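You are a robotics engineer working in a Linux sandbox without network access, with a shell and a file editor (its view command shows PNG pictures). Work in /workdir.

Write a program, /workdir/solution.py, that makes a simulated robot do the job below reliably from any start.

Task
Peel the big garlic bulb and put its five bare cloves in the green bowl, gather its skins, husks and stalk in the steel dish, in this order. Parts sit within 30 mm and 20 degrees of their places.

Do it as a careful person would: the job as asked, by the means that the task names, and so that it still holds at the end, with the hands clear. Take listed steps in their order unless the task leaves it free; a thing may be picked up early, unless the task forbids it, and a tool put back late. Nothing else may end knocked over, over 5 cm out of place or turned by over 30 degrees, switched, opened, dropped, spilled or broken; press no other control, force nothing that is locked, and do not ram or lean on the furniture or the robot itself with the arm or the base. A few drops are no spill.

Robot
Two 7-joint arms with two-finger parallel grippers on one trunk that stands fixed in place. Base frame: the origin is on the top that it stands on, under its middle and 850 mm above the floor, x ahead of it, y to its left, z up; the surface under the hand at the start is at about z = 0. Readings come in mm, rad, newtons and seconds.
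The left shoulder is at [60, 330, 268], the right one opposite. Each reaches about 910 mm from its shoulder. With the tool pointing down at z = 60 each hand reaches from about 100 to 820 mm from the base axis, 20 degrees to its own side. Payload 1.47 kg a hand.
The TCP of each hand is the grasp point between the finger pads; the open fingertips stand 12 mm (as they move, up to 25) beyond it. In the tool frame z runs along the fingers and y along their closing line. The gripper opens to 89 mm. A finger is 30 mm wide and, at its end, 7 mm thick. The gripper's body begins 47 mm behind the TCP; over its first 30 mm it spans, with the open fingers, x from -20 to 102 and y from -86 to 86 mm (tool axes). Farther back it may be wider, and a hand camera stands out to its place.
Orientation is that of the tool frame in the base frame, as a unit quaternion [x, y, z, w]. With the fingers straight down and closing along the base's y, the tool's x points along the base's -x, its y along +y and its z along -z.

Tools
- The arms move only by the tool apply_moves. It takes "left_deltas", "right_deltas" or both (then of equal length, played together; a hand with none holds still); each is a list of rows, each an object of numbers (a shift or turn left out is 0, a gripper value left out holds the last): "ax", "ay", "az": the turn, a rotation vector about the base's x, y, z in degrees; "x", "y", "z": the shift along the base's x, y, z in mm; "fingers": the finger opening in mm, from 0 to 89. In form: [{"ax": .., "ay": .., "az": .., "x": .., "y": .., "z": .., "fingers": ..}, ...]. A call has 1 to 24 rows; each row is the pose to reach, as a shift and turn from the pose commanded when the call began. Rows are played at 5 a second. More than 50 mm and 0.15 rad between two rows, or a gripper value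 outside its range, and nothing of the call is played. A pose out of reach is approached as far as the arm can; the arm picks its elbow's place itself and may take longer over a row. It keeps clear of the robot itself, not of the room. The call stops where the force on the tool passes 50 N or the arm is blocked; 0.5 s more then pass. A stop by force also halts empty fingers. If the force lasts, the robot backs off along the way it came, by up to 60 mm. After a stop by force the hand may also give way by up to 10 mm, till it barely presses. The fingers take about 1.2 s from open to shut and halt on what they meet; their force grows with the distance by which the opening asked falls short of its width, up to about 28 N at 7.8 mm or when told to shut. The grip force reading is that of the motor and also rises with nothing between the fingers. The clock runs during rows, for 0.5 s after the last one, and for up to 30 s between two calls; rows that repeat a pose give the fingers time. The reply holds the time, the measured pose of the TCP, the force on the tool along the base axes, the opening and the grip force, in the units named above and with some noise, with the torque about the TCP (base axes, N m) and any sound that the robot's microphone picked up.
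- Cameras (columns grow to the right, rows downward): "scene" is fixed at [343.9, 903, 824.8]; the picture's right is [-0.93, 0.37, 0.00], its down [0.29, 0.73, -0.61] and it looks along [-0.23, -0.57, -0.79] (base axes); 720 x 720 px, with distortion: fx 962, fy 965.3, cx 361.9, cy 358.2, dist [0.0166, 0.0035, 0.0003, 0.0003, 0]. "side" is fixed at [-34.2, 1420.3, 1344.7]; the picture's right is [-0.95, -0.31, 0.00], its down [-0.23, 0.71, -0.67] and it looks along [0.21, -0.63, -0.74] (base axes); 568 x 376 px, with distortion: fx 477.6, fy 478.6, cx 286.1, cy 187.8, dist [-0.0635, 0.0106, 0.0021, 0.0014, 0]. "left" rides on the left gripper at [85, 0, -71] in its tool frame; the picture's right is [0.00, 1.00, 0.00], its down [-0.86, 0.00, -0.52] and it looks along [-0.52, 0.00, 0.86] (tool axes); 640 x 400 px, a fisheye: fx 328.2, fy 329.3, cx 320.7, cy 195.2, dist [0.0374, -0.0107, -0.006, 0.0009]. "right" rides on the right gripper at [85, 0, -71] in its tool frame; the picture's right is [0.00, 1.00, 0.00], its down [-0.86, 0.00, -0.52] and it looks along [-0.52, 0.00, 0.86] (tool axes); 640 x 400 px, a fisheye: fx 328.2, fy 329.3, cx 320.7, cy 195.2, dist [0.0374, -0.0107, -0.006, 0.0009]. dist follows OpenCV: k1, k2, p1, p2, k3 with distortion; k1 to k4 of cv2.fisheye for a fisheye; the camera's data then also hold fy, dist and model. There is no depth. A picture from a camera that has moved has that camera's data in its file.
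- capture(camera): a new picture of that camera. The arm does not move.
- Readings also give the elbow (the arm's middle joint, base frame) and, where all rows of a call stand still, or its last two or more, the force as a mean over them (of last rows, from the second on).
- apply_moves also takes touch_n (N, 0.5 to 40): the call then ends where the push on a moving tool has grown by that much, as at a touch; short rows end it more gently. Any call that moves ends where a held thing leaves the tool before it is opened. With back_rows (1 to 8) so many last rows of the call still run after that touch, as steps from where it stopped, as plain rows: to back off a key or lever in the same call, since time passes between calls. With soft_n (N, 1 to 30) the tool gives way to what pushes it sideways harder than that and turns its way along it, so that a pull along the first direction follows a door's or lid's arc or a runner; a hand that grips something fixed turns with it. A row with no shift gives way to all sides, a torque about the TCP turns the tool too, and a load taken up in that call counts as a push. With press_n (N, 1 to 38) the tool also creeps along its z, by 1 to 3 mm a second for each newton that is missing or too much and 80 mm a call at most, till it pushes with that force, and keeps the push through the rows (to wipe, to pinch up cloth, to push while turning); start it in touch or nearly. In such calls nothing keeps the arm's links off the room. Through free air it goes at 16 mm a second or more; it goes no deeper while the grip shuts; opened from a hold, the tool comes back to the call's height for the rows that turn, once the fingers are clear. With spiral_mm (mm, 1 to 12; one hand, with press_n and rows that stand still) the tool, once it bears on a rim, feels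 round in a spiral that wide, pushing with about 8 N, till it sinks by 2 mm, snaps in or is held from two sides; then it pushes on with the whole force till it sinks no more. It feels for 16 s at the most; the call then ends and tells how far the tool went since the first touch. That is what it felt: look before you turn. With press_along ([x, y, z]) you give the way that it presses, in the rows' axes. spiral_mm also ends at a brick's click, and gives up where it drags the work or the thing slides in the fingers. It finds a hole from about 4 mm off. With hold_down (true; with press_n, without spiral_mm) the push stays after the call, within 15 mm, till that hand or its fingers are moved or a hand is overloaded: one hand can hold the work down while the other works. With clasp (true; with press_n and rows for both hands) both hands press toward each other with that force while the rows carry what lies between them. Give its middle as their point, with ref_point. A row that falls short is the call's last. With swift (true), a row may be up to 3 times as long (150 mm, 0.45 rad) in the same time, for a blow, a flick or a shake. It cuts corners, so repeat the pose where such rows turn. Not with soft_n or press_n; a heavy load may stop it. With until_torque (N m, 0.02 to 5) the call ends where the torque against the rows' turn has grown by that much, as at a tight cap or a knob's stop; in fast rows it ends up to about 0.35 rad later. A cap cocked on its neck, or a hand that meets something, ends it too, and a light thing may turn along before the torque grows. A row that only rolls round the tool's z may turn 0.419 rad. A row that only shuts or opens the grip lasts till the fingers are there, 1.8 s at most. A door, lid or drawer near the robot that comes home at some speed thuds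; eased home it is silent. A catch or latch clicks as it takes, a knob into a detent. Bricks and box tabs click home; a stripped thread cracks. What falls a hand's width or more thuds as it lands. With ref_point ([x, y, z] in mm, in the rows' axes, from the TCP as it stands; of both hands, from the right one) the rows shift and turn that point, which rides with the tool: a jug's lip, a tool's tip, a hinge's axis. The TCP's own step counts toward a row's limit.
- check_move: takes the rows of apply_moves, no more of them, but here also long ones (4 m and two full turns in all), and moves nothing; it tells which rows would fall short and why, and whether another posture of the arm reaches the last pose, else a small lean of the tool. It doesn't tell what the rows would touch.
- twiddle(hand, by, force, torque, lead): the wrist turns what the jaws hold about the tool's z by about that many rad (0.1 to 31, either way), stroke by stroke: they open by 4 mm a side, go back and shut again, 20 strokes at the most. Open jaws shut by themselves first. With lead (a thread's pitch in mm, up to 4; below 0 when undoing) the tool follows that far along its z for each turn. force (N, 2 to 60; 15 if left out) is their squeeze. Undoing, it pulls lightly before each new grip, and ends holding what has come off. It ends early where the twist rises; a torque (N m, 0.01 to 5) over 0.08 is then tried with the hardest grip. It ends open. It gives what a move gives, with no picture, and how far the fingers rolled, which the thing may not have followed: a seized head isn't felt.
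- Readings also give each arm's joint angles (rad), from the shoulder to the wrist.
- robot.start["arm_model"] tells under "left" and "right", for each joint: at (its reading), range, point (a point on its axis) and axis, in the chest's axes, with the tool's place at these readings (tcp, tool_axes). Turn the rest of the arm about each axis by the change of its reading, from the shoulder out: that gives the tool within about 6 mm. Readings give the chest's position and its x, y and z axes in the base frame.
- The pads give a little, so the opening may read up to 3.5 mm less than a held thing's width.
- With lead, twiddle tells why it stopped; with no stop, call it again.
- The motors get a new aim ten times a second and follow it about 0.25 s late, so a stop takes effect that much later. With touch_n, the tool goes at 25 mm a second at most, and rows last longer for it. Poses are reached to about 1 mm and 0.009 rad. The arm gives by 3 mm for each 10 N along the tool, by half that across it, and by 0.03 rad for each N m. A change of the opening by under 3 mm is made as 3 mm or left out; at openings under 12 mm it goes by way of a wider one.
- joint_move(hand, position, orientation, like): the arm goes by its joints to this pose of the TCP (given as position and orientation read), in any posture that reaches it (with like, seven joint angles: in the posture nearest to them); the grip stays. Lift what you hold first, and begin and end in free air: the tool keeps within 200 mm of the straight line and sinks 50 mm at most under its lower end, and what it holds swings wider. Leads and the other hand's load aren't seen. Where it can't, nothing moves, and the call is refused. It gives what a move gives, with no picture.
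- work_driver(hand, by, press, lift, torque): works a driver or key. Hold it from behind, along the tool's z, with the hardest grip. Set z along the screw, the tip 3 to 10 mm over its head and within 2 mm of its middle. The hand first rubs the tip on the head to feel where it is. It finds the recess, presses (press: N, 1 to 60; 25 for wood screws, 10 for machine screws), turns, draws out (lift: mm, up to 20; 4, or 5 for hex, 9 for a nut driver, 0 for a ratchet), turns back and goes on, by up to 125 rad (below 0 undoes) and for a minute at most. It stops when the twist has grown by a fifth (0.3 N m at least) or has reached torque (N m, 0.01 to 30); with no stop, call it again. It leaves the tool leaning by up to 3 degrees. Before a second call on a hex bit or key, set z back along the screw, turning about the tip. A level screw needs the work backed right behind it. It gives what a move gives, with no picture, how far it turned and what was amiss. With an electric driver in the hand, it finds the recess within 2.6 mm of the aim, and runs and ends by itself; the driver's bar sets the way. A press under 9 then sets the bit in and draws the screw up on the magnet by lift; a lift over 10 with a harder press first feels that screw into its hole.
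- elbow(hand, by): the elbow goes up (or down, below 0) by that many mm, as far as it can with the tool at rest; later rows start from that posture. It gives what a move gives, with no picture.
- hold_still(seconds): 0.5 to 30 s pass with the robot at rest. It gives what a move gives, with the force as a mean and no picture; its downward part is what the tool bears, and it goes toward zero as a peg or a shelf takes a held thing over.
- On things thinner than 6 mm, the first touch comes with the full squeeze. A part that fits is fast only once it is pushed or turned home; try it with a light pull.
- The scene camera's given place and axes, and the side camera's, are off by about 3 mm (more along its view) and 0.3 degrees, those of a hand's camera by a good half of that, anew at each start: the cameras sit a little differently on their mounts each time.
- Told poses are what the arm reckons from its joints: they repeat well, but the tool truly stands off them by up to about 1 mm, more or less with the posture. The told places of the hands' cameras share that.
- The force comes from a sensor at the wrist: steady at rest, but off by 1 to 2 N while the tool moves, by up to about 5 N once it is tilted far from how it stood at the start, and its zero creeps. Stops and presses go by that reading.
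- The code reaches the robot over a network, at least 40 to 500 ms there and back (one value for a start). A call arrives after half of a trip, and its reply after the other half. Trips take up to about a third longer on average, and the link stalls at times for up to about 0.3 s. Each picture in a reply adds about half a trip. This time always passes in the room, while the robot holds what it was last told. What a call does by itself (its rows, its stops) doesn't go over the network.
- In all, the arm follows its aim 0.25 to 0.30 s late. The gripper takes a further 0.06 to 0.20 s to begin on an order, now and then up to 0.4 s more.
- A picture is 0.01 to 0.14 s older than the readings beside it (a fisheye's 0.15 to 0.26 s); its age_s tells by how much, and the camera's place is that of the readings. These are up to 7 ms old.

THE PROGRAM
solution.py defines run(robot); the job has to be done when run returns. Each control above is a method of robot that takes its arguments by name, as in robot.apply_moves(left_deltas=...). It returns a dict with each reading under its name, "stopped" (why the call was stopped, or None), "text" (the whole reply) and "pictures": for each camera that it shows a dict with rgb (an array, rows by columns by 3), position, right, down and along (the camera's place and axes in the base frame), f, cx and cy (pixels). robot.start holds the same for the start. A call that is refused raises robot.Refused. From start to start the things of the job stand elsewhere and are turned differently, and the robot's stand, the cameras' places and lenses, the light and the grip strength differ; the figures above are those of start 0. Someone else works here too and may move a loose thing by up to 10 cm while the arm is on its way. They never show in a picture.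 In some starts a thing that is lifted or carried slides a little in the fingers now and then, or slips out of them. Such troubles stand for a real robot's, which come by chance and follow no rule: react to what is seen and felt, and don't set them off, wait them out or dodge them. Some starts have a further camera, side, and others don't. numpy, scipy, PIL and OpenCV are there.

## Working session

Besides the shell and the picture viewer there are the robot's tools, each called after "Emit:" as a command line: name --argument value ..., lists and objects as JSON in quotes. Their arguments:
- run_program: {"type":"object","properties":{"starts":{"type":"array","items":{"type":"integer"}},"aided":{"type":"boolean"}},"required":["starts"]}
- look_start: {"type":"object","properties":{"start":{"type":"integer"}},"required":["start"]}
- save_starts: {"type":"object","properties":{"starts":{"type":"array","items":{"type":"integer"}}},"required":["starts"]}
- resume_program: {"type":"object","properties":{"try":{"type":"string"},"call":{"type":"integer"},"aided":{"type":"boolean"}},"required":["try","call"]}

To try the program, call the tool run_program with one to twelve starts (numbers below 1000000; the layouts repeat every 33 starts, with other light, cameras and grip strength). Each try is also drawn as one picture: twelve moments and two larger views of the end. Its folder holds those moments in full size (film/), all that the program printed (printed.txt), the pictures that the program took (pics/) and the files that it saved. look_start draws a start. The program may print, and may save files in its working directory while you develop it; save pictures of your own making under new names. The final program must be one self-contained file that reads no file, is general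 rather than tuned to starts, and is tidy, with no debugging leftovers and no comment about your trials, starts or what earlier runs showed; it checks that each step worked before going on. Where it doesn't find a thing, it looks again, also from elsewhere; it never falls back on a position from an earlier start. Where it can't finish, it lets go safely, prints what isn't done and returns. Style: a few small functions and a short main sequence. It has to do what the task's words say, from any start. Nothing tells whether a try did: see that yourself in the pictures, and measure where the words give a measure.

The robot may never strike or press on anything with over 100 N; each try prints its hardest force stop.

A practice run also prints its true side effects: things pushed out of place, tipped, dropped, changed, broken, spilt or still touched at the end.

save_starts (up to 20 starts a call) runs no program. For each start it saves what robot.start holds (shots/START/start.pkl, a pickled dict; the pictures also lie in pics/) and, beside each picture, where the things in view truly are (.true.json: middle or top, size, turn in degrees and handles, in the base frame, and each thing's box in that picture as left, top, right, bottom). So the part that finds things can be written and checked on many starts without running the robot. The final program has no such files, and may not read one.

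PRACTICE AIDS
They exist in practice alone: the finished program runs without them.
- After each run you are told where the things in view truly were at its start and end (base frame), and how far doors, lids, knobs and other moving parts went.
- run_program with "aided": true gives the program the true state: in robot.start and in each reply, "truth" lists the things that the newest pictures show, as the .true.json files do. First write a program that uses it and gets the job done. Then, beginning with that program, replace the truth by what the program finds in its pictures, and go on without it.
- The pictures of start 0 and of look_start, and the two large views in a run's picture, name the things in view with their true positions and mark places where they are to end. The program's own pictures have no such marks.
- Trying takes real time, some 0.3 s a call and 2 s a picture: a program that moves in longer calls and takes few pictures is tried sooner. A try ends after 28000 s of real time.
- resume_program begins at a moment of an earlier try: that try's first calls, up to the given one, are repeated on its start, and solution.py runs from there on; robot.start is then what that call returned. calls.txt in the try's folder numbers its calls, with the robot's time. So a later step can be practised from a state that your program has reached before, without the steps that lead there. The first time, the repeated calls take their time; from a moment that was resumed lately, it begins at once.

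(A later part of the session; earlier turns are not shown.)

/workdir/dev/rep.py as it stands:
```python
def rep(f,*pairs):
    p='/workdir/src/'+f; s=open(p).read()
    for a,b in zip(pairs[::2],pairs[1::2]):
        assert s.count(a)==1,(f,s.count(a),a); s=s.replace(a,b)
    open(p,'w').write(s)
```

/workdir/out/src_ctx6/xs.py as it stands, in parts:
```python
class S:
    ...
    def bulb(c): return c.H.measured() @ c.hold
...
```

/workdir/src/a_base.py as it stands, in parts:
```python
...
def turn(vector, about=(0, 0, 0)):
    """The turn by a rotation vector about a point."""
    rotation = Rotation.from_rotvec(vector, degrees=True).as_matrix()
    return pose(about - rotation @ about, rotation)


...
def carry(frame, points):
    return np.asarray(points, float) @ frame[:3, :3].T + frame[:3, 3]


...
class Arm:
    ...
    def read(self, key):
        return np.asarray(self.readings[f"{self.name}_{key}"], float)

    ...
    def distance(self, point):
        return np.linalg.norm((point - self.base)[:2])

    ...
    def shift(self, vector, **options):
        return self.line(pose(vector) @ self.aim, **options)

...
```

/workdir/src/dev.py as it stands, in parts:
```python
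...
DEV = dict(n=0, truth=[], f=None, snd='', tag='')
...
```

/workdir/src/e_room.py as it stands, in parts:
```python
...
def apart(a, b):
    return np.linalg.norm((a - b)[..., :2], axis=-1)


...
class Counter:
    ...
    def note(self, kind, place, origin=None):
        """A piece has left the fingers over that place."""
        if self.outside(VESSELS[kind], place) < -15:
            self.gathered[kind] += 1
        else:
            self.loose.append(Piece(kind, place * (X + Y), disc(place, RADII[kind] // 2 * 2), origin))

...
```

```bash
cd /workdir; cat src/e_room.py src/g_main.py
```

```text
# ---------------------------------------------------------------- the counter and the room on it

FINDERS = {"bulb": find_bulb, "bowl": find_bowl, "dish": find_dish}
VESSELS = {"clove": "bowl", "skin": "dish", "husk": "dish", "stalk": "dish"}
RADII = {"clove": 20, "skin": 33, "husk": 25, "stalk": 44, "bulb": 32}
VANTAGES = ([(350, 400, 330), (350, 130, 330)], [(290, 560, 380), (370, 260, 400)], [(220, 620, 300), (330, 60, 280)])
WHOLE = patch(np.array([260, 0, 0]), 330, 760)


def block(low, high):
    return np.mgrid[tuple(slice(a, b, 1j * ((b - a) // 10 + 2)) for a, b in zip(low, high))].reshape(3, -1).T


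def hand_points(opening):
    """Points that fill the fingers, the gripper's body and its camera, in the tool's frame."""
    half, tip = opening / 2, tip_reach(opening)
    finger = np.vstack([block((-15, half, tip - 11), (15, half + 7, tip)), block((-15, half, -22), (15, half + 14, tip - 11)),
                        block((-15, half, -47), (15, half + 45, -22))])
    return np.vstack([finger, finger * (1, -1, 1), block((-22, -52, -125), (22, 52, -47)),
                      block((-56, -30, -122), (-32, 30, -85)), block((22, -22, -102), (108, 22, -68))])


def disc(centre, radius):
    return patch(centre, radius, radius)[ring(0, radius)]


def apart(a, b):
    return np.linalg.norm((a - b)[..., :2], axis=-1)


def views_over(arm, place):
    """Hover over a place and look from one side after another; yields the views so far, from the second on."""
    views = []
    for side in (60, -60, -150, 150):
        arm.travel(aloft(arm.over(place * (X + Y), side) @ pose(-175 * Z)))
        views.append(arm.look())
        if len(views) > 1:
            yield views


class Counter:
    """What stands and lies on the counter."""

    def __init__(self, arms):
        self.arms = arms
        self.poses, self.boards, self.loose, self.foreign = {}, [], [], []
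        self.gathered = dict.fromkeys(VESSELS, 0)

    def place(self, name):
        return self.poses[name][:3, 3]

    def free_arm(self, place, toward=None):
        """The arm nearest to a place, with the other one out of its way. For a thing that is to go toward another
        place, an arm that reaches it well and is nearer to that one is preferred."""
        def rank(arm):
            well = toward is not None and NEAR - 15 < arm.distance(place) < FAR + 50
            return not well, arm.distance(toward if well else place)

        arm, other = sorted(self.arms, key=rank)
        other.park()
        return arm

    def survey(self, vantages):
        views = []
        for arm in sorted(self.arms, key=lambda arm: -arm.side * arm.aim[1, 3]):
            arm.park()
        for arm in self.arms:
            for x, y, z in vantages:
                arm.travel(downward([x, y * arm.side, z], 0) @ turn(5 * Y))
                views.append(arm.look())
            arm.park()
        return views

    def search(self, *names):
        """Find these things anywhere, from other vantages if need be. Returns the views that showed them."""
        DEV['tag'] = 'survey'  #DEV
        for vantages in VANTAGES:
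            views = self.survey(vantages)
            found = {name: FINDERS[name](views, WHOLE) for name in names}
            log('search', {k: None if v is None else np.round(v[:2, 3]).tolist() for k, v in found.items()})  #DEV
            if all(frame is not None for frame in found.values()):
                self.poses.update(found)
                return views
        raise GiveUp("the " + " and the ".join(name for name in names if found[name] is None) + " can't be seen")

    def locate(self, arm, name):
        """Find a thing again from right above, following it if it has been moved. Returns the views."""
        for _ in range(4):
            DEV['tag'] = name  #DEV
            last = self.place(name)
            for views in views_over(arm, last):
                found = FINDERS[name](views, patch(last, 240, 240))
                dev_found(name, found, last)  #DEV
                if found is not None:
                    self.poses[name] = found
                    break
            else:
                self.search(name)
            if found is not None and apart(found[:3, 3], last) < 25:
                return views
        raise GiveUp(f"the {name} doesn't stay in one place")

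    def outside(self, name, points):
        """How far points lie outside the rim of the bowl or the dish."""
        if name == "bowl":
            return apart(points, self.place(name)) - BOWL_RADIUS
        return dish_distance(carry(np.linalg.inv(self.poses[name]), points))

    def spots(self, kind, arm, toward, usable=lambda spot: True):
        """Places where that arm can put such a thing down: the roomy ones first, and of those the nearest to a point."""
        spots = np.array([(x, y, 0.0) for y in range(-480, 481, 10) for x in range(160, 401, 10)])
        spots = spots[np.argsort(apart(spots, np.array(toward)))]
        vessel = self.place(VESSELS.get(kind, "bulb"))
        fetcher = min(self.arms, key=lambda other: other.distance(vessel))
        reach = [apart(spots, other.base) > NEAR + 20 for other in self.arms]
        reach += [apart(spots, other.base) < FAR for other in (arm, fetcher)]
        spots = np.array(list(filter(usable, spots[np.all(reach, axis=0)])))
        room = [self.outside(name, spots) - 22 for name in ("bowl", "dish")]
        room += [apart(spots, board) - 72 for board in self.boards]
        room += [apart(spots, piece.place) - RADII[piece.kind] for piece in self.loose + self.foreign]
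        room = np.minimum(np.min(room, axis=0) - RADII[kind], 18)
        return spots[np.argsort(-room, kind="stable")][:max((room > 0).sum(), 50)]

    def clearest(self, choices, but=None):
        """Of (points, answer) pairs, the first answer whose points keep well clear of everything, else the best."""
        rims = {name: patch(self.place(name), 130, 130) for name in ("bowl", "dish")}
        things = [(rims[name][abs(self.outside(name, rims[name])) < 1], height)
                  for name, height in (("bowl", BOWL_HEIGHT), ("dish", DISH_HEIGHT))]
        things += [(disc(board, 72), 8) for board in self.boards]
        things += [(piece.points, 28) for piece in self.loose + self.foreign if piece is not but]
        tree = spatial.cKDTree(np.vstack([points + z * Z for points, height in things for z in range(height, 0, -10)]))
        best = -np.inf, None
        for points, answer in choices:
            low = points[points[:, 2] < 90]
            gap = min(tree.query(low, distance_upper_bound=20)[0].min(initial=20), (FRONT + 125 - points[:, 0].max()) / 2 + 5)
            best = max(best, (gap, answer), key=lambda pair: pair[0])
            if gap > 10:
                break
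        DEV['gap'] = best[0]  #DEV
        return best[1]

    def note(self, kind, place, origin=None):
        """A piece has left the fingers over that place."""
        if self.outside(VESSELS[kind], place) < -15:
            self.gathered[kind] += 1
        else:
            self.loose.append(Piece(kind, place * (X + Y), disc(place, RADII[kind] // 2 * 2), origin))

    def strays(self, views, grid):
        """The pieces that the views show outside the vessels and that were not there at the start."""
        return [piece for piece in find_pieces(views, grid)
                if 0 < piece.place[0] < 480 and min(self.outside(name, piece.place) for name in ("bowl", "dish")) > 0
                and min(arm.distance(piece.place) for arm in self.arms) > 80
                and all(apart(piece.place, other.place) > 30 for other in self.foreign)]

    def look_for(self, arm, wanted):
        """Look closely where a piece should lie and note what lies about. Returns it, if it is there."""
        DEV['tag'] = 'piece'  #DEV
        for views in views_over(arm, wanted.place):
            seen = self.strays(views, patch(wanted.place, 140, 140))
            if any(piece.kind == wanted.kind and apart(piece.place, wanted.place) < 30 for piece in seen):
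                break
        dev_pieces(wanted, seen)  #DEV
        self.loose = [piece for piece in self.loose if apart(piece.place, wanted.place) > 30]
        found = None
        for piece in sorted(seen, key=lambda piece: apart(piece.place, wanted.place)):
            if found is None and piece.kind == wanted.kind and apart(piece.place, wanted.place) < 30:
                found = whole_skin(views, piece.place) if piece.kind == "skin" else piece
                self.loose.append(found)
            elif all(apart(piece.place, other.place) > 25 for other in self.loose):
                self.loose.append(piece)
        return found

    def take_stock(self, vantages):
        """Survey the counter, and look closely at whatever lies there unaccounted for."""
        DEV['tag'] = 'stock'  #DEV
        for piece in self.strays(self.survey(vantages), WHOLE):
            near = abs(piece.place[1]) < 480 or min(self.outside(name, piece.place) for name in ("bowl", "dish")) < 80
            if near and all(apart(piece.place, other.place) > 30 for other in self.loose):
                self.look_for(self.free_arm(piece.place), piece)
        log('stock', [(p.kind, np.round(p.place[:2]).tolist()) for p in self.loose], self.gathered)  #DEV


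# ---------------------------------------------------------------- gathering

COUNTS = {"clove": 5, "skin": 2, "husk": 5, "stalk": 1}
DISH_SPOTS = [(-45, 0, 0), (45, 0, 0), (0, -35, 0), (0, 35, 0), (-50, 35, 0), (50, -35, 0), (50, 35, 0), (-10, -10, 0)]


def pick_up(counter, arm, piece, attempt):
    """Grip a lying piece from above, where it is narrowest."""
    def grasp(side):
        closing = heading(arm.bearing(piece.place) + side + 90)
        spread = (piece.points - piece.place) @ closing
        opening = min(np.ptp(spread) + 20, 89)
        goal = arm.over(piece.place + closing * (spread.min() + spread.max()) / 2, side)
        lift = 1.5 - carry(goal, np.vstack([hand_points(opening), hand_points(18)]))[:, 2].min()
        return lift / 4 + spread.std(), opening, pose(lift * Z) @ goal

    grasps = sorted(map(grasp, range(-150, 151, 15)), key=lambda grasp: grasp[0])[2 * (attempt % 3):]
    opening, goal = counter.clearest(((carry(goal, hand_points(opening)), (opening, goal)) for _, opening, goal in grasps[:8]), piece)
    arm.grip(opening)
    arm.travel(pose(35 * Z) @ goal)
    landed = arm.line(goal, step=5, touch_n=3) or arm.aim[2, 3] < goal[2, 3] + 10
    DEV['t'] = 'pick %s %s open %.0f clear %.0f z %.1f' % (piece.kind, arm.name, opening, DEV['gap'], arm.measured()[2, 3])  #DEV
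    if landed and arm.grip(0) > 3 and arm.shift(20 * Z, step=8, rest=1) and arm.holds():
        log(DEV['t'], 'gap', arm.gap())  #DEV
        arm.shift(40 * Z)
        return True
    log(DEV['t'], 'FAILED gap', arm.gap(), heard())  #DEV
    arm.grip(opening)
    arm.shift(40 * Z)
    return False


def release(arm, goal):
    """Let the held piece down to that pose and go up again. Returns where it left the fingers, or None if it clings."""
    arm.travel(pose(35 * Z) @ goal)
    if arm.holds():
        arm.line(goal, step=5, touch_n=2)
    place = arm.read("position") if arm.holds() else arm.lost_at
    log('   put', arm.holds(), DEV['gap'], arm.measured()[:3, 3], arm.readings['clock'])  #DEV
    arm.grip(arm.gap() + 14)
    arm.shift(60 * Z)
    return place if arm.grip(0) < 3 else None


def put_in(counter, arm, kind):
    """Release the held piece in its vessel, just above what is already there."""
    vessel = VESSELS[kind]
    counter.locate(arm, vessel)
    number = sum(counter.gathered[other] for other in VESSELS if VESSELS[other] == vessel)
    spot = np.array(DISH_SPOTS[number % len(DISH_SPOTS)]) if vessel == "dish" else 12 * heading(144 * number)
    points = np.vstack([hand_points(arm.gap() + 14), block((-RADII[kind] - 12, -10, 0), (RADII[kind] + 12, 10, 22))])
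    goals = (arm.over(carry(counter.poses[vessel], share * spot + 45 * Z), side)
             for share in (1, 0.6, 0) for side in (0, 30, -30, 60, -60, 90, -90, 130, -130))
    return release(arm, counter.clearest((carry(goal, points), goal) for goal in goals))


def put_down(counter, arm, kind):
    """Release the held piece on a free spot of the counter."""
    goals = (arm.over(spot + 4 * Z, side) for spot in counter.spots(kind, arm, arm.read("position")) for side in (0, 90, -90))
    return release(arm, counter.clearest((carry(goal, hand_points(arm.gap() + 14)), goal) for goal in goals))


def wipe_off(counter, arm, kind):
    """Rub a piece that clings to a finger off on the counter. Returns where."""
    for tilt in (35, -35, 35, -35):
        spots = counter.spots(kind, arm, arm.read("position"))
        goals = (arm.over(spot + 9 * Z, side) @ turn(tilt * Y, 25 * Z) for spot in spots for side in (0, 90, -90))
        goal = counter.clearest((carry(goal, hand_points(89)), goal) for goal in goals if arm.reaches(goal))
        arm.grip(45)
        arm.travel(pose(35 * Z) @ goal)
        arm.line(goal, step=5, touch_n=8)
        for stroke in (20, -40):
            arm.shift(stroke * goal[:3, 1], step=8)
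        arm.shift(60 * Z)
        log('   wipe', tilt, heard())  #DEV
        if arm.grip(0) < 3:
            return carry(goal, 25 * Z)
    raise GiveUp(f"a {kind} clings to a finger")


def fetch(counter, wanted, attempt):
    """Take a piece from the counter to its vessel, or to where the other arm can do that."""
    kind, vessel = wanted.kind, counter.place(VESSELS[wanted.kind])
    arm = counter.free_arm(wanted.place, vessel)
    piece = counter.look_for(arm, wanted)
    if piece is None or not pick_up(counter, arm, piece, attempt):
        return False
    counter.loose = [other for other in counter.loose if other is not piece]
    place = (put_in if arm.distance(vessel) < FAR else put_down)(counter, arm, kind)
    counter.note(kind, wipe_off(counter, arm, kind) if place is None else place)
    return place is not None and counter.outside(VESSELS[kind], place) < 0


def gather(counter, kinds):
    """Fetch all pieces of these kinds, till a survey shows none left."""
    for vantages in VANTAGES:
        for kind in kinds:
            failures = 0
            while failures < 10 and (wanted := [piece for piece in counter.loose if piece.kind == kind]):
                failures += not fetch(counter, wanted[0], failures)
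        counter.take_stock(vantages)
        if all(counter.gathered[kind] >= COUNTS[kind] for kind in kinds) and not any(p.kind in kinds for p in counter.loose):
            return
    raise GiveUp(f"not every {' and '.join(kinds)} could be gathered")


def let_go(counter, arm):
    """Set down whatever the hand holds, and get it out of the way."""
    with suppress(GiveUp):
        if arm.holds():
            spot = counter.spots("bulb", arm, arm.read("position"))[0]
            arm.travel(arm.over(spot + 120 * Z))
            arm.line(arm.over(spot + 3 * Z), step=5, touch_n=2)
            arm.grip(arm.gap() + 20)
        arm.park()


def run(robot):
    readings = dict(robot.start)
    counter = Counter([Arm(robot, name, readings) for name in ("left", "right")])
    try:
        views = counter.search("bulb", "bowl", "dish")
        counter.foreign = [piece for piece in counter.strays(views, WHOLE) if apart(piece.place, counter.place("bulb")) > 60]
        log('foreign', [(p.kind, np.round(p.place[:2]).tolist()) for p in counter.foreign])  #DEV
        bulb = take_bulb(counter)
        bulb.regrip(103)
        bulb.calibrate()
        strip(bulb, "skin", pull_off)
        strip(bulb, "husk", pull_off)
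        bulb.regrip(82)
        bulb.sight(0, PINCHES["skin"])
        strip(bulb, "clove", press_off)
        lay_stalk(bulb)
        gather(counter, ["clove"])
        gather(counter, ["skin", "husk", "stalk"])
        log('DONE', readings['clock'], 'elbow', DEV['elbow'])  #DEV
    except GiveUp as reason:
        log('GIVEUP', reason, readings['clock'])  #DEV
        missing = [f"{COUNTS[kind] - count} {kind}(s)" for kind, count in counter.gathered.items() if count < COUNTS[kind]]
        print(f"Not done: {reason}. Not yet gathered: {', '.join(missing) or 'nothing that is known of'}.")
        for arm in sorted(counter.arms, key=Arm.holds):
            let_go(counter, arm)
```

```bash
cd /workdir; cat src/f_peel.py
```

```text
# ---------------------------------------------------------------- peeling

Tab = namedtuple("Tab", "radius height slope width opening lay_height")
PINCHES = {"skin": Tab(25.5, 49, 25, 19, 29, 48), "husk": Tab(11.3, 59, 0, 9, 15, 30)}


def tab_pose(tab):
    """The fingertips at a tab that stands toward the bulb's x, pointing inward, the camera at the root's side."""
    z = -(np.cos(np.radians(tab.slope)) * X + np.sin(np.radians(tab.slope)) * Z)
    return pose([tab.radius, 0, tab.height] - z * tip_reach(tab.width), np.column_stack([np.cross(z, Y), -Y, z]))


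class Bulb:
    """The bulb in the holder's fingers, and the pieces left on it."""

    def __init__(self, counter, holder, standing):
        self.counter, self.holder = counter, holder
        self.puller, = (arm for arm in counter.arms if arm is not holder)
        self.hold = np.linalg.inv(holder.measured()) @ standing
        self.mismatch = np.zeros(3)
        self.aside = (400, 2000 * self.puller.side, 0)
        self.left = {kind: list(angles) for kind, angles in ANGLES.items()}
        places = [np.array([350.0, y, 112]) for y in sorted(range(-100, 101, 20), key=abs)]
        place = max(places, key=lambda p: min(counter.outside("bowl", p), counter.outside("dish", p), 90))
        self.work = pose(place) @ turn(-30 * holder.side * X) @ pose(-26 * Z) @ turn(-90 * holder.side * Z)

    def frame(self):
        if not self.holder.holds():
            raise GiveUp("the bulb has slipped out of the fingers")
        return pose(self.mismatch) @ self.holder.measured() @ self.hold

    def tug(self):
        """The force between the two hands."""
        return (self.puller.read("contact_force") - self.holder.read("contact_force")) / 2

    def regrip(self, height):
        """Stand the bulb on the counter, loosen the fingers and take the stalk straight from above, that far up."""
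        hand, lean = self.holder, np.linalg.inv(self.hold)
        self.puller.park()
        stands = (pose(spot - ROOT * Z) @ turn((hand.bearing(spot) - azimuth(lean[:3, 0])) * Z) @ lean
                  for spot in self.counter.spots("bulb", hand, (350, 150 * hand.side, 0)))
        goal = self.counter.clearest((carry(goal, hand_points(20)), goal) for goal in stands)
        hand.travel(pose(16 * Z) @ goal)
        hand.line(pose(-6 * Z) @ goal, step=3, touch_n=2)
        standing = self.frame()
        log('regrip', hand.readings['clock'], standing[:3, 3], DEV['gap'])  #DEV
        standing[2, 3] = -ROOT
        hand.grip(18)
        hand.line(downward(carry(standing, height * Z), azimuth(goal[:3, 0])), step=8, rest=1)
        hand.grip(0)
        self.hold = np.linalg.inv(hand.measured()) @ standing
        self.hold[1, 3] = 0
        hand.shift(60 * Z, step=15)

    def face(self, angle, toward):
        """Roll the bulb till that side of it faces that way."""
        axes = self.holder.aim[:3, :3]
        self.holder.roll(wrap(azimuth(toward @ axes) - azimuth(self.frame()[:3, :3] @ heading(angle) @ axes)))

    def present(self, angle, tab):
        """Hold that side of the bulb before the puller, which stands ready for such a tab."""
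        ready = tab_pose(tab) @ pose(-45 * Z)
        posts = {self.holder: downward(self.hold[2, 3] * Z, 90 * self.holder.side), self.puller: ready}
        for arm in sorted(posts, key=lambda arm: arm.aim[2, 3]):
            away = np.linalg.inv(self.work @ posts[arm]) @ arm.aim
            if np.linalg.norm(away[:3, 3]) > (8 if arm is self.holder else 45) or away[2, 2] < 0.88:
                arm.travel(self.work @ posts[arm])
        self.face(angle, self.work[:3, 0])
        self.puller.line(self.frame() @ turn(angle * Z) @ ready, rest=1)

    def shot(self, arm):
        DEV['extra'] = dict(hold=self.hold, left={k: list(v) for k, v in self.left.items()}, holder=self.holder.name, mismatch=self.mismatch.copy())  #DEV
        return arm.look(), self.holder.measured()

    def fit(self, shots, doubts):
        """Correct the bulb's pose in the fingers; with more doubts also the cameras' places and the arms' mismatch."""
        def parts(unknowns):
            shift, vector, *offsets = np.r_[unknowns, np.zeros(15 - len(unknowns))].reshape(5, 3)
            return self.hold @ pose(shift) @ turn(vector, 87 * Z), *offsets

        def place(unknowns, shot):
            (view, hand), (hold, own, other, mismatch) = shot, parts(unknowns)
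            error = -own @ view.axes if view.arm is self.holder else self.mismatch + mismatch - other @ view.axes
            return pose(error) @ hand @ hold

        unknowns, quality = fit_outlines(shots, bulb_points(self.left), place, np.array(doubts, float))
        log('   fit', unknowns, quality)  #DEV
        self.hold, own, other, mismatch = parts(unknowns)
        self.holder.camera_offset += own
        self.puller.camera_offset += other
        self.mismatch += mismatch
        return quality

    def calibrate(self):
        DEV['tag'] = 'cal'  #DEV
        shots = []
        for angle, roll in ((0, -60), (90, 0), (180, 60), (270, 0)):
            self.present(angle + 20, PINCHES["skin"])
            self.puller.line(self.puller.aim @ turn(roll * Z))
            shots += [self.shot(arm) for arm in (self.puller, self.holder)[:1 if roll else 2]]
        self.fit(shots, [2, 2, 2, 3, 3, 6] + [2.5] * 6 + [0.7] * 3)

    def sight(self, angle, tab):
        """Present that side, and see how the bulb sits in the fingers now."""
        self.present(angle, tab)
        self.fit([self.shot(arm) for arm in (self.puller, self.holder)], [1.5, 1.5, 1.5, 3, 3, 3])

    def bears(self, kind, angle):
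        """Look whether a piece is still on: a skin hides the purple, a husk shows it, a clove stands out in cream."""
        def shows(measure, radius, aside=0):
            self.present(angle + aside, PINCHES["skin"])
            belly = carry(self.frame() @ turn(angle * Z), np.mgrid[radius - 3:radius + 4, -6:7:2, 20:28].reshape(3, -1).T)
            share = plan([self.shot(self.puller)[0]], belly[None], measure).mean()
            DEV['shares'] = DEV.get('shares', []) + [(angle, round(float(share), 2))]  #DEV
            return share > 0.3

        DEV['tag'] = 'bears-%s-%d' % (kind, angle)  #DEV
        if kind == "clove":
            return all(shows(cream, 18, aside) for aside in (80, -80, -30, 30))
        return shows(purple, 24) == (kind == "husk")


def take_bulb(counter):
    """Pick the bulb up by its stalk."""
    for _ in range(4):
        hand = counter.free_arm(counter.place("bulb"))
        hand.grip(36)
        counter.boards.append(counter.place("bulb"))
        standing = bulb_pose(counter.locate(hand, "bulb"), counter.poses["bulb"])
        dev_bulb(standing)  #DEV
        goal = hand.over(carry(standing, 78 * Z))
        hand.travel(pose(35 * Z) @ goal)
        if hand.line(goal, step=5, rest=1, touch_n=4) and 6 < hand.grip(0) < 14:
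            bulb = Bulb(counter, hand, standing)
            hand.shift(60 * Z, step=15)
            if hand.holds():
                counter.boards.append(standing[:3, 3])
                return bulb
        hand.grip(36)
    raise GiveUp("the bulb's stalk can't be gripped")


def follows(bulb, outward, zero):
    """Whether the pinched piece comes along. The pull is kept too weak to break a clove off."""
    for distance in (0.5, 0.35, 0.35, 0.35, 0.35, 0.5, 0.6, 0.8):
        bulb.puller.shift(distance * outward, rest=1)
        DEV['t'] += ' %.1f' % ((zero - bulb.tug()) @ outward)  #DEV
        if (zero - bulb.tug()) @ outward > 0.7:
            return False
    return True


def clamp(bulb, angle):
    """Squeeze a husk's shoulder and the root together: that seats a husk or a clove that is half loose."""
    hand, ready = bulb.puller, bulb.puller.aim
    hand.grip(46)
    bulb.holder.shift(60 * Z)
    frame = bulb.frame() @ turn(angle * Z)
    goal = frame @ pose([5.5, 0, 24.5]) @ turn(-68 * Y) @ pose(-tip_reach(31) * Z) @ turn(90 * hand.side * Z)
    hand.line(goal @ pose(-45 * Z))
    hand.line(goal, step=8, rest=1)
    zero = bulb.tug()  #DEV
    hand.grip(0)
    hand.shift(0 * Z, rest=3)
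    DEV['t'] += ' CLAMP g%.1f %s %s' % (hand.gap(), np.round((bulb.tug() - zero) @ frame[:3, :3], 1), heard())  #DEV
    DEV['tag'] = 'clamp'; hand.look()  #DEV
    hand.grip(46)
    hand.line(goal @ pose(-45 * Z), step=15)
    hand.line(ready)
    bulb.holder.shift(-60 * Z)
    DEV['t'] += ' o' + heard()  #DEV


def came_along(bulb, angle, frame):
    """Whether a clove sits in the husk that has been drawn out; the holder's camera looks into it."""
    inside = carry(pose(45 * frame[:3, 0]) @ frame, np.mgrid[12:19, -3:4:2, 19:29].reshape(3, -1).T)
    camera = azimuth(np.linalg.inv(bulb.hold)[:3, 0])
    bulb.face(camera - 115 * np.sign(wrap(camera - angle)), frame[:3, 0])
    DEV['tag'] = 'inside'; DEV['extra'] = inside  #DEV
    view = bulb.holder.look()
    DEV['t'] += ' cream %.2f purple %.2f' % (plan([view], inside[None], cream).mean(), plan([view], inside[None], purple).mean())  #DEV
    return plan([view], inside[None], cream).mean() > 0.06


def put_back(bulb, angle):
    """Set a husk with its clove back on the root."""
    hand, tab = bulb.puller, PINCHES["husk"]
    bulb.face(angle, bulb.work[:3, 0])
    frame = bulb.frame() @ turn(angle * Z)
    zero = bulb.tug()  #DEV
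    for place in ([8, 0, 3], [0, 0, 3], [0, 0, -3], [0, 0, 1]):
        hand.line(frame @ pose(place) @ tab_pose(tab), step=8 if place[0] else 2, rest=1)
        DEV['t'] += ' %s%s' % (np.round((bulb.tug() - zero) @ frame[:3, :3], 1), heard())  #DEV
    reseat(bulb, "husk", angle)


def pinch_off(bulb, tab, frame, aside):
    """Pinch a tab off centre, which jolts its piece loose, and draw that out. False if it hasn't come free."""
    hand, here = bulb.puller, frame @ pose(aside * Y) @ tab_pose(tab)
    hand.grip(tab.opening)
    hand.line(here, step=8, rest=2)
    zero = bulb.tug()
    hand.grip(0)
    DEV['t'] += ' | g%.1f%s v%.1f' % (hand.gap(), heard(), (bulb.tug() - zero) @ frame[:3, 1])  #DEV
    if hand.holds() and not follows(bulb, frame[:3, 0], zero):
        DEV['t'] += heard()  #DEV
        hand.line(here)
        return False
    hand.line(frame @ pose(45 * X) @ tab_pose(tab), step=15)
    return True


def reseat(bulb, kind, angle):
    """Let go of a piece that has not come free and press it home, so that the next pinch can jolt it again."""
    hand, tab, frame = bulb.puller, PINCHES[kind], bulb.frame() @ turn(angle * Z)
    if kind == "skin":
        hand.line(frame @ pose(-3.5 * Z) @ tab_pose(tab), rest=1)
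        hand.line(frame @ tab_pose(tab))
    DEV['t'] += ' B' + heard()  #DEV
    hand.grip(tab.opening)
    DEV['t'] += ' o' + heard()  #DEV
    hand.line(frame @ tab_pose(tab) @ pose(-45 * Z), step=15)
    if kind == "husk":
        clamp(bulb, angle)


def lay_down(bulb, kind):
    """Lay a piece that hangs by its tab on the counter, hollow side down."""
    hand, counter, tab = bulb.puller, bulb.counter, PINCHES[kind]
    middle = carry(np.linalg.inv(tab_pose(tab)), 35 * Z)
    if not hand.holds():
        counter.note(kind, hand.lost_at)
        return

    def lay(spot, side):
        goal = downward(spot + tab.lay_height * Z, hand.bearing(spot) + side) @ turn(tab.slope * Y)
        return spot, pose((spot - carry(goal, middle)) * (X + Y)) @ goal

    points = hand_points(tab.opening + 8)
    lays = (lay(spot, side) for spot in counter.spots(kind, hand, bulb.aside) for side in (0, 50, -50, 100, -100))
    spot, goal = counter.clearest((carry(goal, points), (spot, goal)) for spot, goal in lays if hand.reaches(goal))
    if hand.side * (spot[1] - bulb.work[1, 3]) < 260:
        bulb.holder.park()
    hand.travel(pose(16 * Z) @ goal)
    if hand.holds():
        hand.line(pose(-8 * Z) @ goal, step=4, touch_n=1.5)
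    log('   lay', kind, spot[:2], DEV['gap'], hand.holds(), hand.aim[2, 3], hand.readings['clock'])  #DEV
    counter.note(kind, spot if hand.holds() else hand.lost_at)
    hand.grip(tab.opening + 8)
    hand.shift(60 * Z)


def pull_off(bulb, kind, angle):
    """Take a skin or a husk off by its tab, and lay it down."""
    tab, hand = PINCHES[kind], bulb.puller
    for aside in (1.5, -1.5, 1.5, -1.5):
        DEV['tag'] = 'aim-%s-%d' % (kind, angle); DEV['t'] = ''  #DEV
        bulb.sight(angle, tab)
        frame = bulb.frame() @ turn(angle * Z)
        if not pinch_off(bulb, tab, frame, aside):
            reseat(bulb, kind, angle)
        elif hand.holds() and kind == "husk" and came_along(bulb, angle, frame):
            put_back(bulb, angle)
        else:
            log(kind, angle, DEV['t'], hand.holds(), heard(), dev_state(bulb))  #DEV
            bulb.left[kind].remove(angle)
            lay_down(bulb, kind)
            return
        log(kind, angle, DEV['t'], 'AGAIN', heard(), dev_state(bulb))  #DEV


def tip_down(bulb, kind, angle, contact, beyond=0):
    """Tilt the bulb with that side down, and lower it till the contact point meets the counter at a free spot.
    Returns the spot, where the piece will lie, or None if nothing met the counter."""
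    hand, counter = bulb.holder, bulb.counter
    lean, contact = turn(-52 * hand.side * X), carry(turn(angle * Z), contact)
    lying = lean @ turn((90 * hand.side - angle) * Z)
    lying = pose(-carry(lying, contact) - beyond * hand.side * Y) @ lying
    grasp = lying @ np.linalg.inv(bulb.hold)
    points = np.vstack([carry(grasp, hand_points(30)), carry(lying, bulb_points(bulb.left)[::40])])
    spots = counter.spots(kind, hand, bulb.aside, lambda spot: hand.reaches(pose(spot) @ grasp))
    spot = counter.clearest((points + spot, spot) for spot in spots)
    bulb.puller.park()
    hand.travel(aloft(pose(spot + grasp[:3, 3]) @ lean @ downward(0 * Z, 0)))
    bulb.face(angle, hand.side * lean[:3, 1])
    hand.shift(spot - beyond * hand.side * Y + 8 * Z - carry(bulb.frame(), contact), step=25, rest=1)
    hand.sounds = ""
    missed = hand.shift(-11.5 * Z, step=2, touch_n=1.5)
    DEV['t'] = '%s %d at %s gap %.0f touch %.1f' % (kind, angle, spot[:2], DEV['gap'], carry(bulb.frame(), contact)[2])  #DEV
    return None if missed else spot


def press_off(bulb, kind, angle):
    """Press a clove against the counter till it snaps off the root, and lift the bulb away from it."""
    hand = bulb.holder
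    spot = tip_down(bulb, kind, angle, (24, 0, 19.5))
    if spot is not None:
        hand.shift(0 * Z, rest=2)
        zero, pushes = hand.read("contact_force")[2], [0]
        while "pop" not in hand.sounds and max(pushes) - 2 < pushes[-1] < 10 and len(pushes) < 7:
            hand.shift(carry(turn(-25 * hand.side * X), -1.3 * Z), rest=1)
            pushes.append(hand.read("contact_force")[2] - zero)
            DEV['t'] += ' %.1f%s' % (pushes[-1], hand.sounds)  #DEV
        hand.shift(carry(turn(-52 * hand.side * X), [0, -25 * hand.side, -3]), step=4)
        bulb.left[kind].remove(angle)
        bulb.counter.note(kind, spot, angle)
    hand.shift(60 * Z)
    log(DEV['t'], heard(), hand.readings['clock'])  #DEV


def strip(bulb, kind, take_off):
    """Take all pieces of a kind off, and see that they are gone."""
    for _ in range(4):
        for angle in list(bulb.left[kind]):
            take_off(bulb, kind, angle)
        DEV['shares'] = []; DEV['tag'] = 'sight'  #DEV
        bulb.sight(0, PINCHES["skin"])
        bulb.left[kind] = [angle for angle in ANGLES[kind] if bulb.bears(kind, angle)]
        log('inspect', kind, DEV['shares'], bulb.left[kind])  #DEV
        bulb.counter.loose = [piece for piece in bulb.counter.loose if piece.origin not in bulb.left[kind]]
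        if not bulb.left[kind]:
            return
    raise GiveUp(f"a {kind} doesn't come off")


def lay_stalk(bulb):
    hand = bulb.holder
    spot = tip_down(bulb, "stalk", azimuth(-np.linalg.inv(bulb.hold)[:3, 0]), (9, 0, 9), beyond=44)
    log(DEV['t'])  #DEV
    hand.grip(30)
    bulb.counter.note("stalk", hand.aim[:3, 3] if spot is None else spot)
    hand.shift(-50 * hand.aim[:3, 2], step=15)
```

```bash
cd /workdir; cat > /tmp/e.py <<'EOF'
exec(open('/workdir/dev/rep.py').read())
rep('src/e_room.py',
'''                and min(arm.distance(piece.place) for arm in self.arms) > 80
''','''                and min(arm.distance(piece.place) for arm in self.arms) > 80 and apart(piece.place, 0) > 130
''',
'''    def strays(self, views, grid):
''','''    def knows(self, piece):
        return any(other.kind == piece.kind and apart(other.place, piece.place) < 25 for other in self.loose)

    def strays(self, views, grid):
''',
'''            elif all(apart(piece.place, other.place) > 25 for other in self.loose):
''','''            elif not self.knows(piece):
''',
'''            if near and all(apart(piece.place, other.place) > 30 for other in self.loose):
''','''            if near and not self.knows(piece):
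''')
rep('src/f_peel.py',
'''    Returns the spot, where the piece will lie, or None if nothing met the counter."""''',
'''    Returns the spot, where the piece will lie."""''',
'''    missed = hand.shift(-11.5 * Z, step=2, touch_n=1.5)
''','''    hand.shift(-11.5 * Z, step=2, touch_n=1.5)
''',
'''    return None if missed else spot
''','''    return spot
''',
'''    if spot is not None:
        hand.shift(0 * Z, rest=2)
        zero, pushes = hand.read("contact_force")[2], [0]
        while "pop" not in hand.sounds and max(pushes) - 2 < pushes[-1] < 10 and len(pushes) < 7:
            hand.shift(carry(turn(-25 * hand.side * X), -1.3 * Z), rest=1)
            pushes.append(hand.read("contact_force")[2] - zero)
            DEV['t'] += ' %.1f%s' % (pushes[-1], hand.sounds)  #DEV
        hand.shift(carry(turn(-52 * hand.side * X), [0, -25 * hand.side, -3]), step=4)
        bulb.left[kind].remove(angle)
        bulb.counter.note(kind, spot, angle)
''','''    hand.shift(0 * Z, rest=2)
    zero, pushes = hand.read("contact_force")[2], [0]
    while "pop" not in hand.sounds and max(pushes) - 2 < pushes[-1] < 10 and len(pushes) < 7:
        hand.shift(carry(turn(-25 * hand.side * X), -1.3 * Z), rest=1)
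        pushes.append(hand.read("contact_force")[2] - zero)
        DEV['t'] += ' %.1f%s' % (pushes[-1], hand.sounds)  #DEV
    hand.shift(carry(turn(-52 * hand.side * X), [0, -25 * hand.side, -3]), step=4)
    bulb.left[kind].remove(angle)
    bulb.counter.note(kind, spot, angle)
''',
'''    bulb.counter.note("stalk", hand.aim[:3, 3] if spot is None else spot)
''','''    bulb.counter.note("stalk", spot)
''')
EOF
python3 /tmp/e.py; grep -n "clove" runs/095_660031/log.txt | head -40; cat dev/fl.sh
```

```text
#!/bin/bash
# short log of full runs: only what is unusual
for d in runs/$1*; do echo == $d; grep -v "fit\|^regrip\|^search\|^bulb\|^foreign \[\]" $d/log.txt | sed -e 's/  */ /g' -e 's/ -\?0\.[0-6]\( -\?0\.[0-6]\)\{7\}/ free/' | grep -v "^ put True [12][0-9]\|^ lay.* [12][0-9][.0-9]* True\|^pick.*clear [12][0-9] z 2[5-7].. gap\|^ look [0-9]* \([a-z]*\) \[[^]]*\] \1 \[[^]]*\] \[[^]]*\] ( *\1 [0-9]*)$\|free.* True up s. h. c.$\|^inspect.*\[\]$\|^clove.*gap [12][0-9] .*pop <pop> [0-9.]*$" | sed -e 's/CLAMP g[0-9.]* \[[^]]*\]/CL/' -e 's/ up s. h. c.//' -e 's/\.0\b//g' | cut -c1-${2:-170}; doneTraceback (most recent call last):
  File "/tmp/e.py", line 2, in <module>
    rep('src/e_room.py',
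    ~~~^^^^^^^^^^^^^^^^^
    '''                and min(arm.distance(piece.place) for arm in self.arms) > 80
    ^^^^^^^^^^^^^^^^^^^^^^^^^^^^^^^^^^^^^^^^^^^^^^^^^^^^^^^^^^^^^^^^^^^^^^^^^^^^^^^
    ...<12 lines>...
    ''','''            if near and not self.knows(piece):
    ^^^^^^^^^^^^^^^^^^^^^^^^^^^^^^^^^^^^^^^^^^^^^^^^^^^^^
    ''')
    ^^^^
  File "<string>", line 2, in rep
FileNotFoundError: [Errno 2] No such file or directory: '/workdir/src/src/e_room.py'
grep: runs/095_660031/log.txt: No such file or directory
```

```bash
cd /workdir; cat dev/rep.py; sed -i "s#rep('src/#rep('#" /tmp/e.py; python3 /tmp/e.py; ls runs | tail -5; grep -n "clove" runs/095*660031*/log.txt | head -30 | cut -c1-200
```

```text
def rep(f,*pairs):
    p='/workdir/src/'+f; s=open(p).read()
    for a,b in zip(pairs[::2],pairs[1::2]):
        assert s.count(a)==1,(f,s.count(a),a); s=s.replace(a,b)
    open(p,'w').write(s)
094_start51
095_start25658
095_start3316
095_start660031
095_start66025
40:clove 18 at [400. 100.] gap 11 touch 0.3 1.9 4.4 6.1 5.2pop <pop><snap> 620.1
41:clove 90 at [340. 110.] gap 10 touch -0.3 2.5 -0.5pop <pop> 640.2
42:clove 162 at [390. 160.] gap 10 touch -0.3 2.0 4.5 -0.5pop <pop> 658.6
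43:clove 234 at [330. 170.] gap 14 touch 0.0 1.8 -1.2pop <pop> 674.0
44:clove 306 at [400. 220.] gap 15 touch 0.1 1.7 -1.0pop <pop> 691.1
46:inspect clove [(18, 0.99), (18, 0.71), (18, 0.97), (18, 0.99), (90, 0.56), (90, 0.13), (162, 0.0), (234, 0.53), (234, 0.73), (234, 0.78), (234, 0.0), (306, 1.0), (306, 0.96), (306, 0.84), (306, 0.9
47:clove 18 at [400. 220.] gap 13 touch -1.4 2.5 4.9 7.1 9.2 2.7pop <pop> 792.8
48:clove 306 at [370. 270.] gap 13 touch -3.2  806.6
50:inspect clove [(18, 0.0), (90, 0.0), (162, 0.0), (234, 0.0), (306, 0.0)] []
52:  look 79 clove [340.0, 110.0] clove [-1, -2] [320, 19, 16] (clove 1)
53:pick clove right open 39 clear 5 z 26.3 gap 24.0
55:  look 83 clove [390.0, 160.0] clove [1, -2] [416, 20, 19] (clove 5)
56:pick clove left open 43 clear 10 z 26.4 gap 24.9
58:  look 87 clove [330.0, 170.0] clove [2, 10] [300, 18, 17] (clove 4)
59:pick clove left open 42 clear 20 z 26.1 gap 26.0
61:  look 91 clove [400.0, 220.0] clove [-1, 3] [420, 22, 17] (clove 4)
62:pick clove left open 43 clear 11 z 25.9 gap 24.0
65:stock [('skin', [380.0, -290.0]), ('skin', [350.0, -210.0]), ('husk', [400.0, -150.0]), ('husk', [320.0, -140.0]), ('husk', [400.0, -80.0]), ('husk', [400.0, -10.0]), ('husk', [360.0, 50.0]), ('sta
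66:stock [('skin', [380.0, -290.0]), ('skin', [350.0, -210.0]), ('husk', [400.0, -150.0]), ('husk', [320.0, -140.0]), ('husk', [400.0, -80.0]), ('husk', [400.0, -10.0]), ('husk', [360.0, 50.0]), ('sta
67:stock [('skin', [380.0, -290.0]), ('skin', [350.0, -210.0]), ('husk', [400.0, -150.0]), ('husk', [320.0, -140.0]), ('husk', [400.0, -80.0]), ('husk', [400.0, -10.0]), ('husk', [360.0, 50.0]), ('sta
68:GIVEUP not every clove could be gathered 1088.9
```

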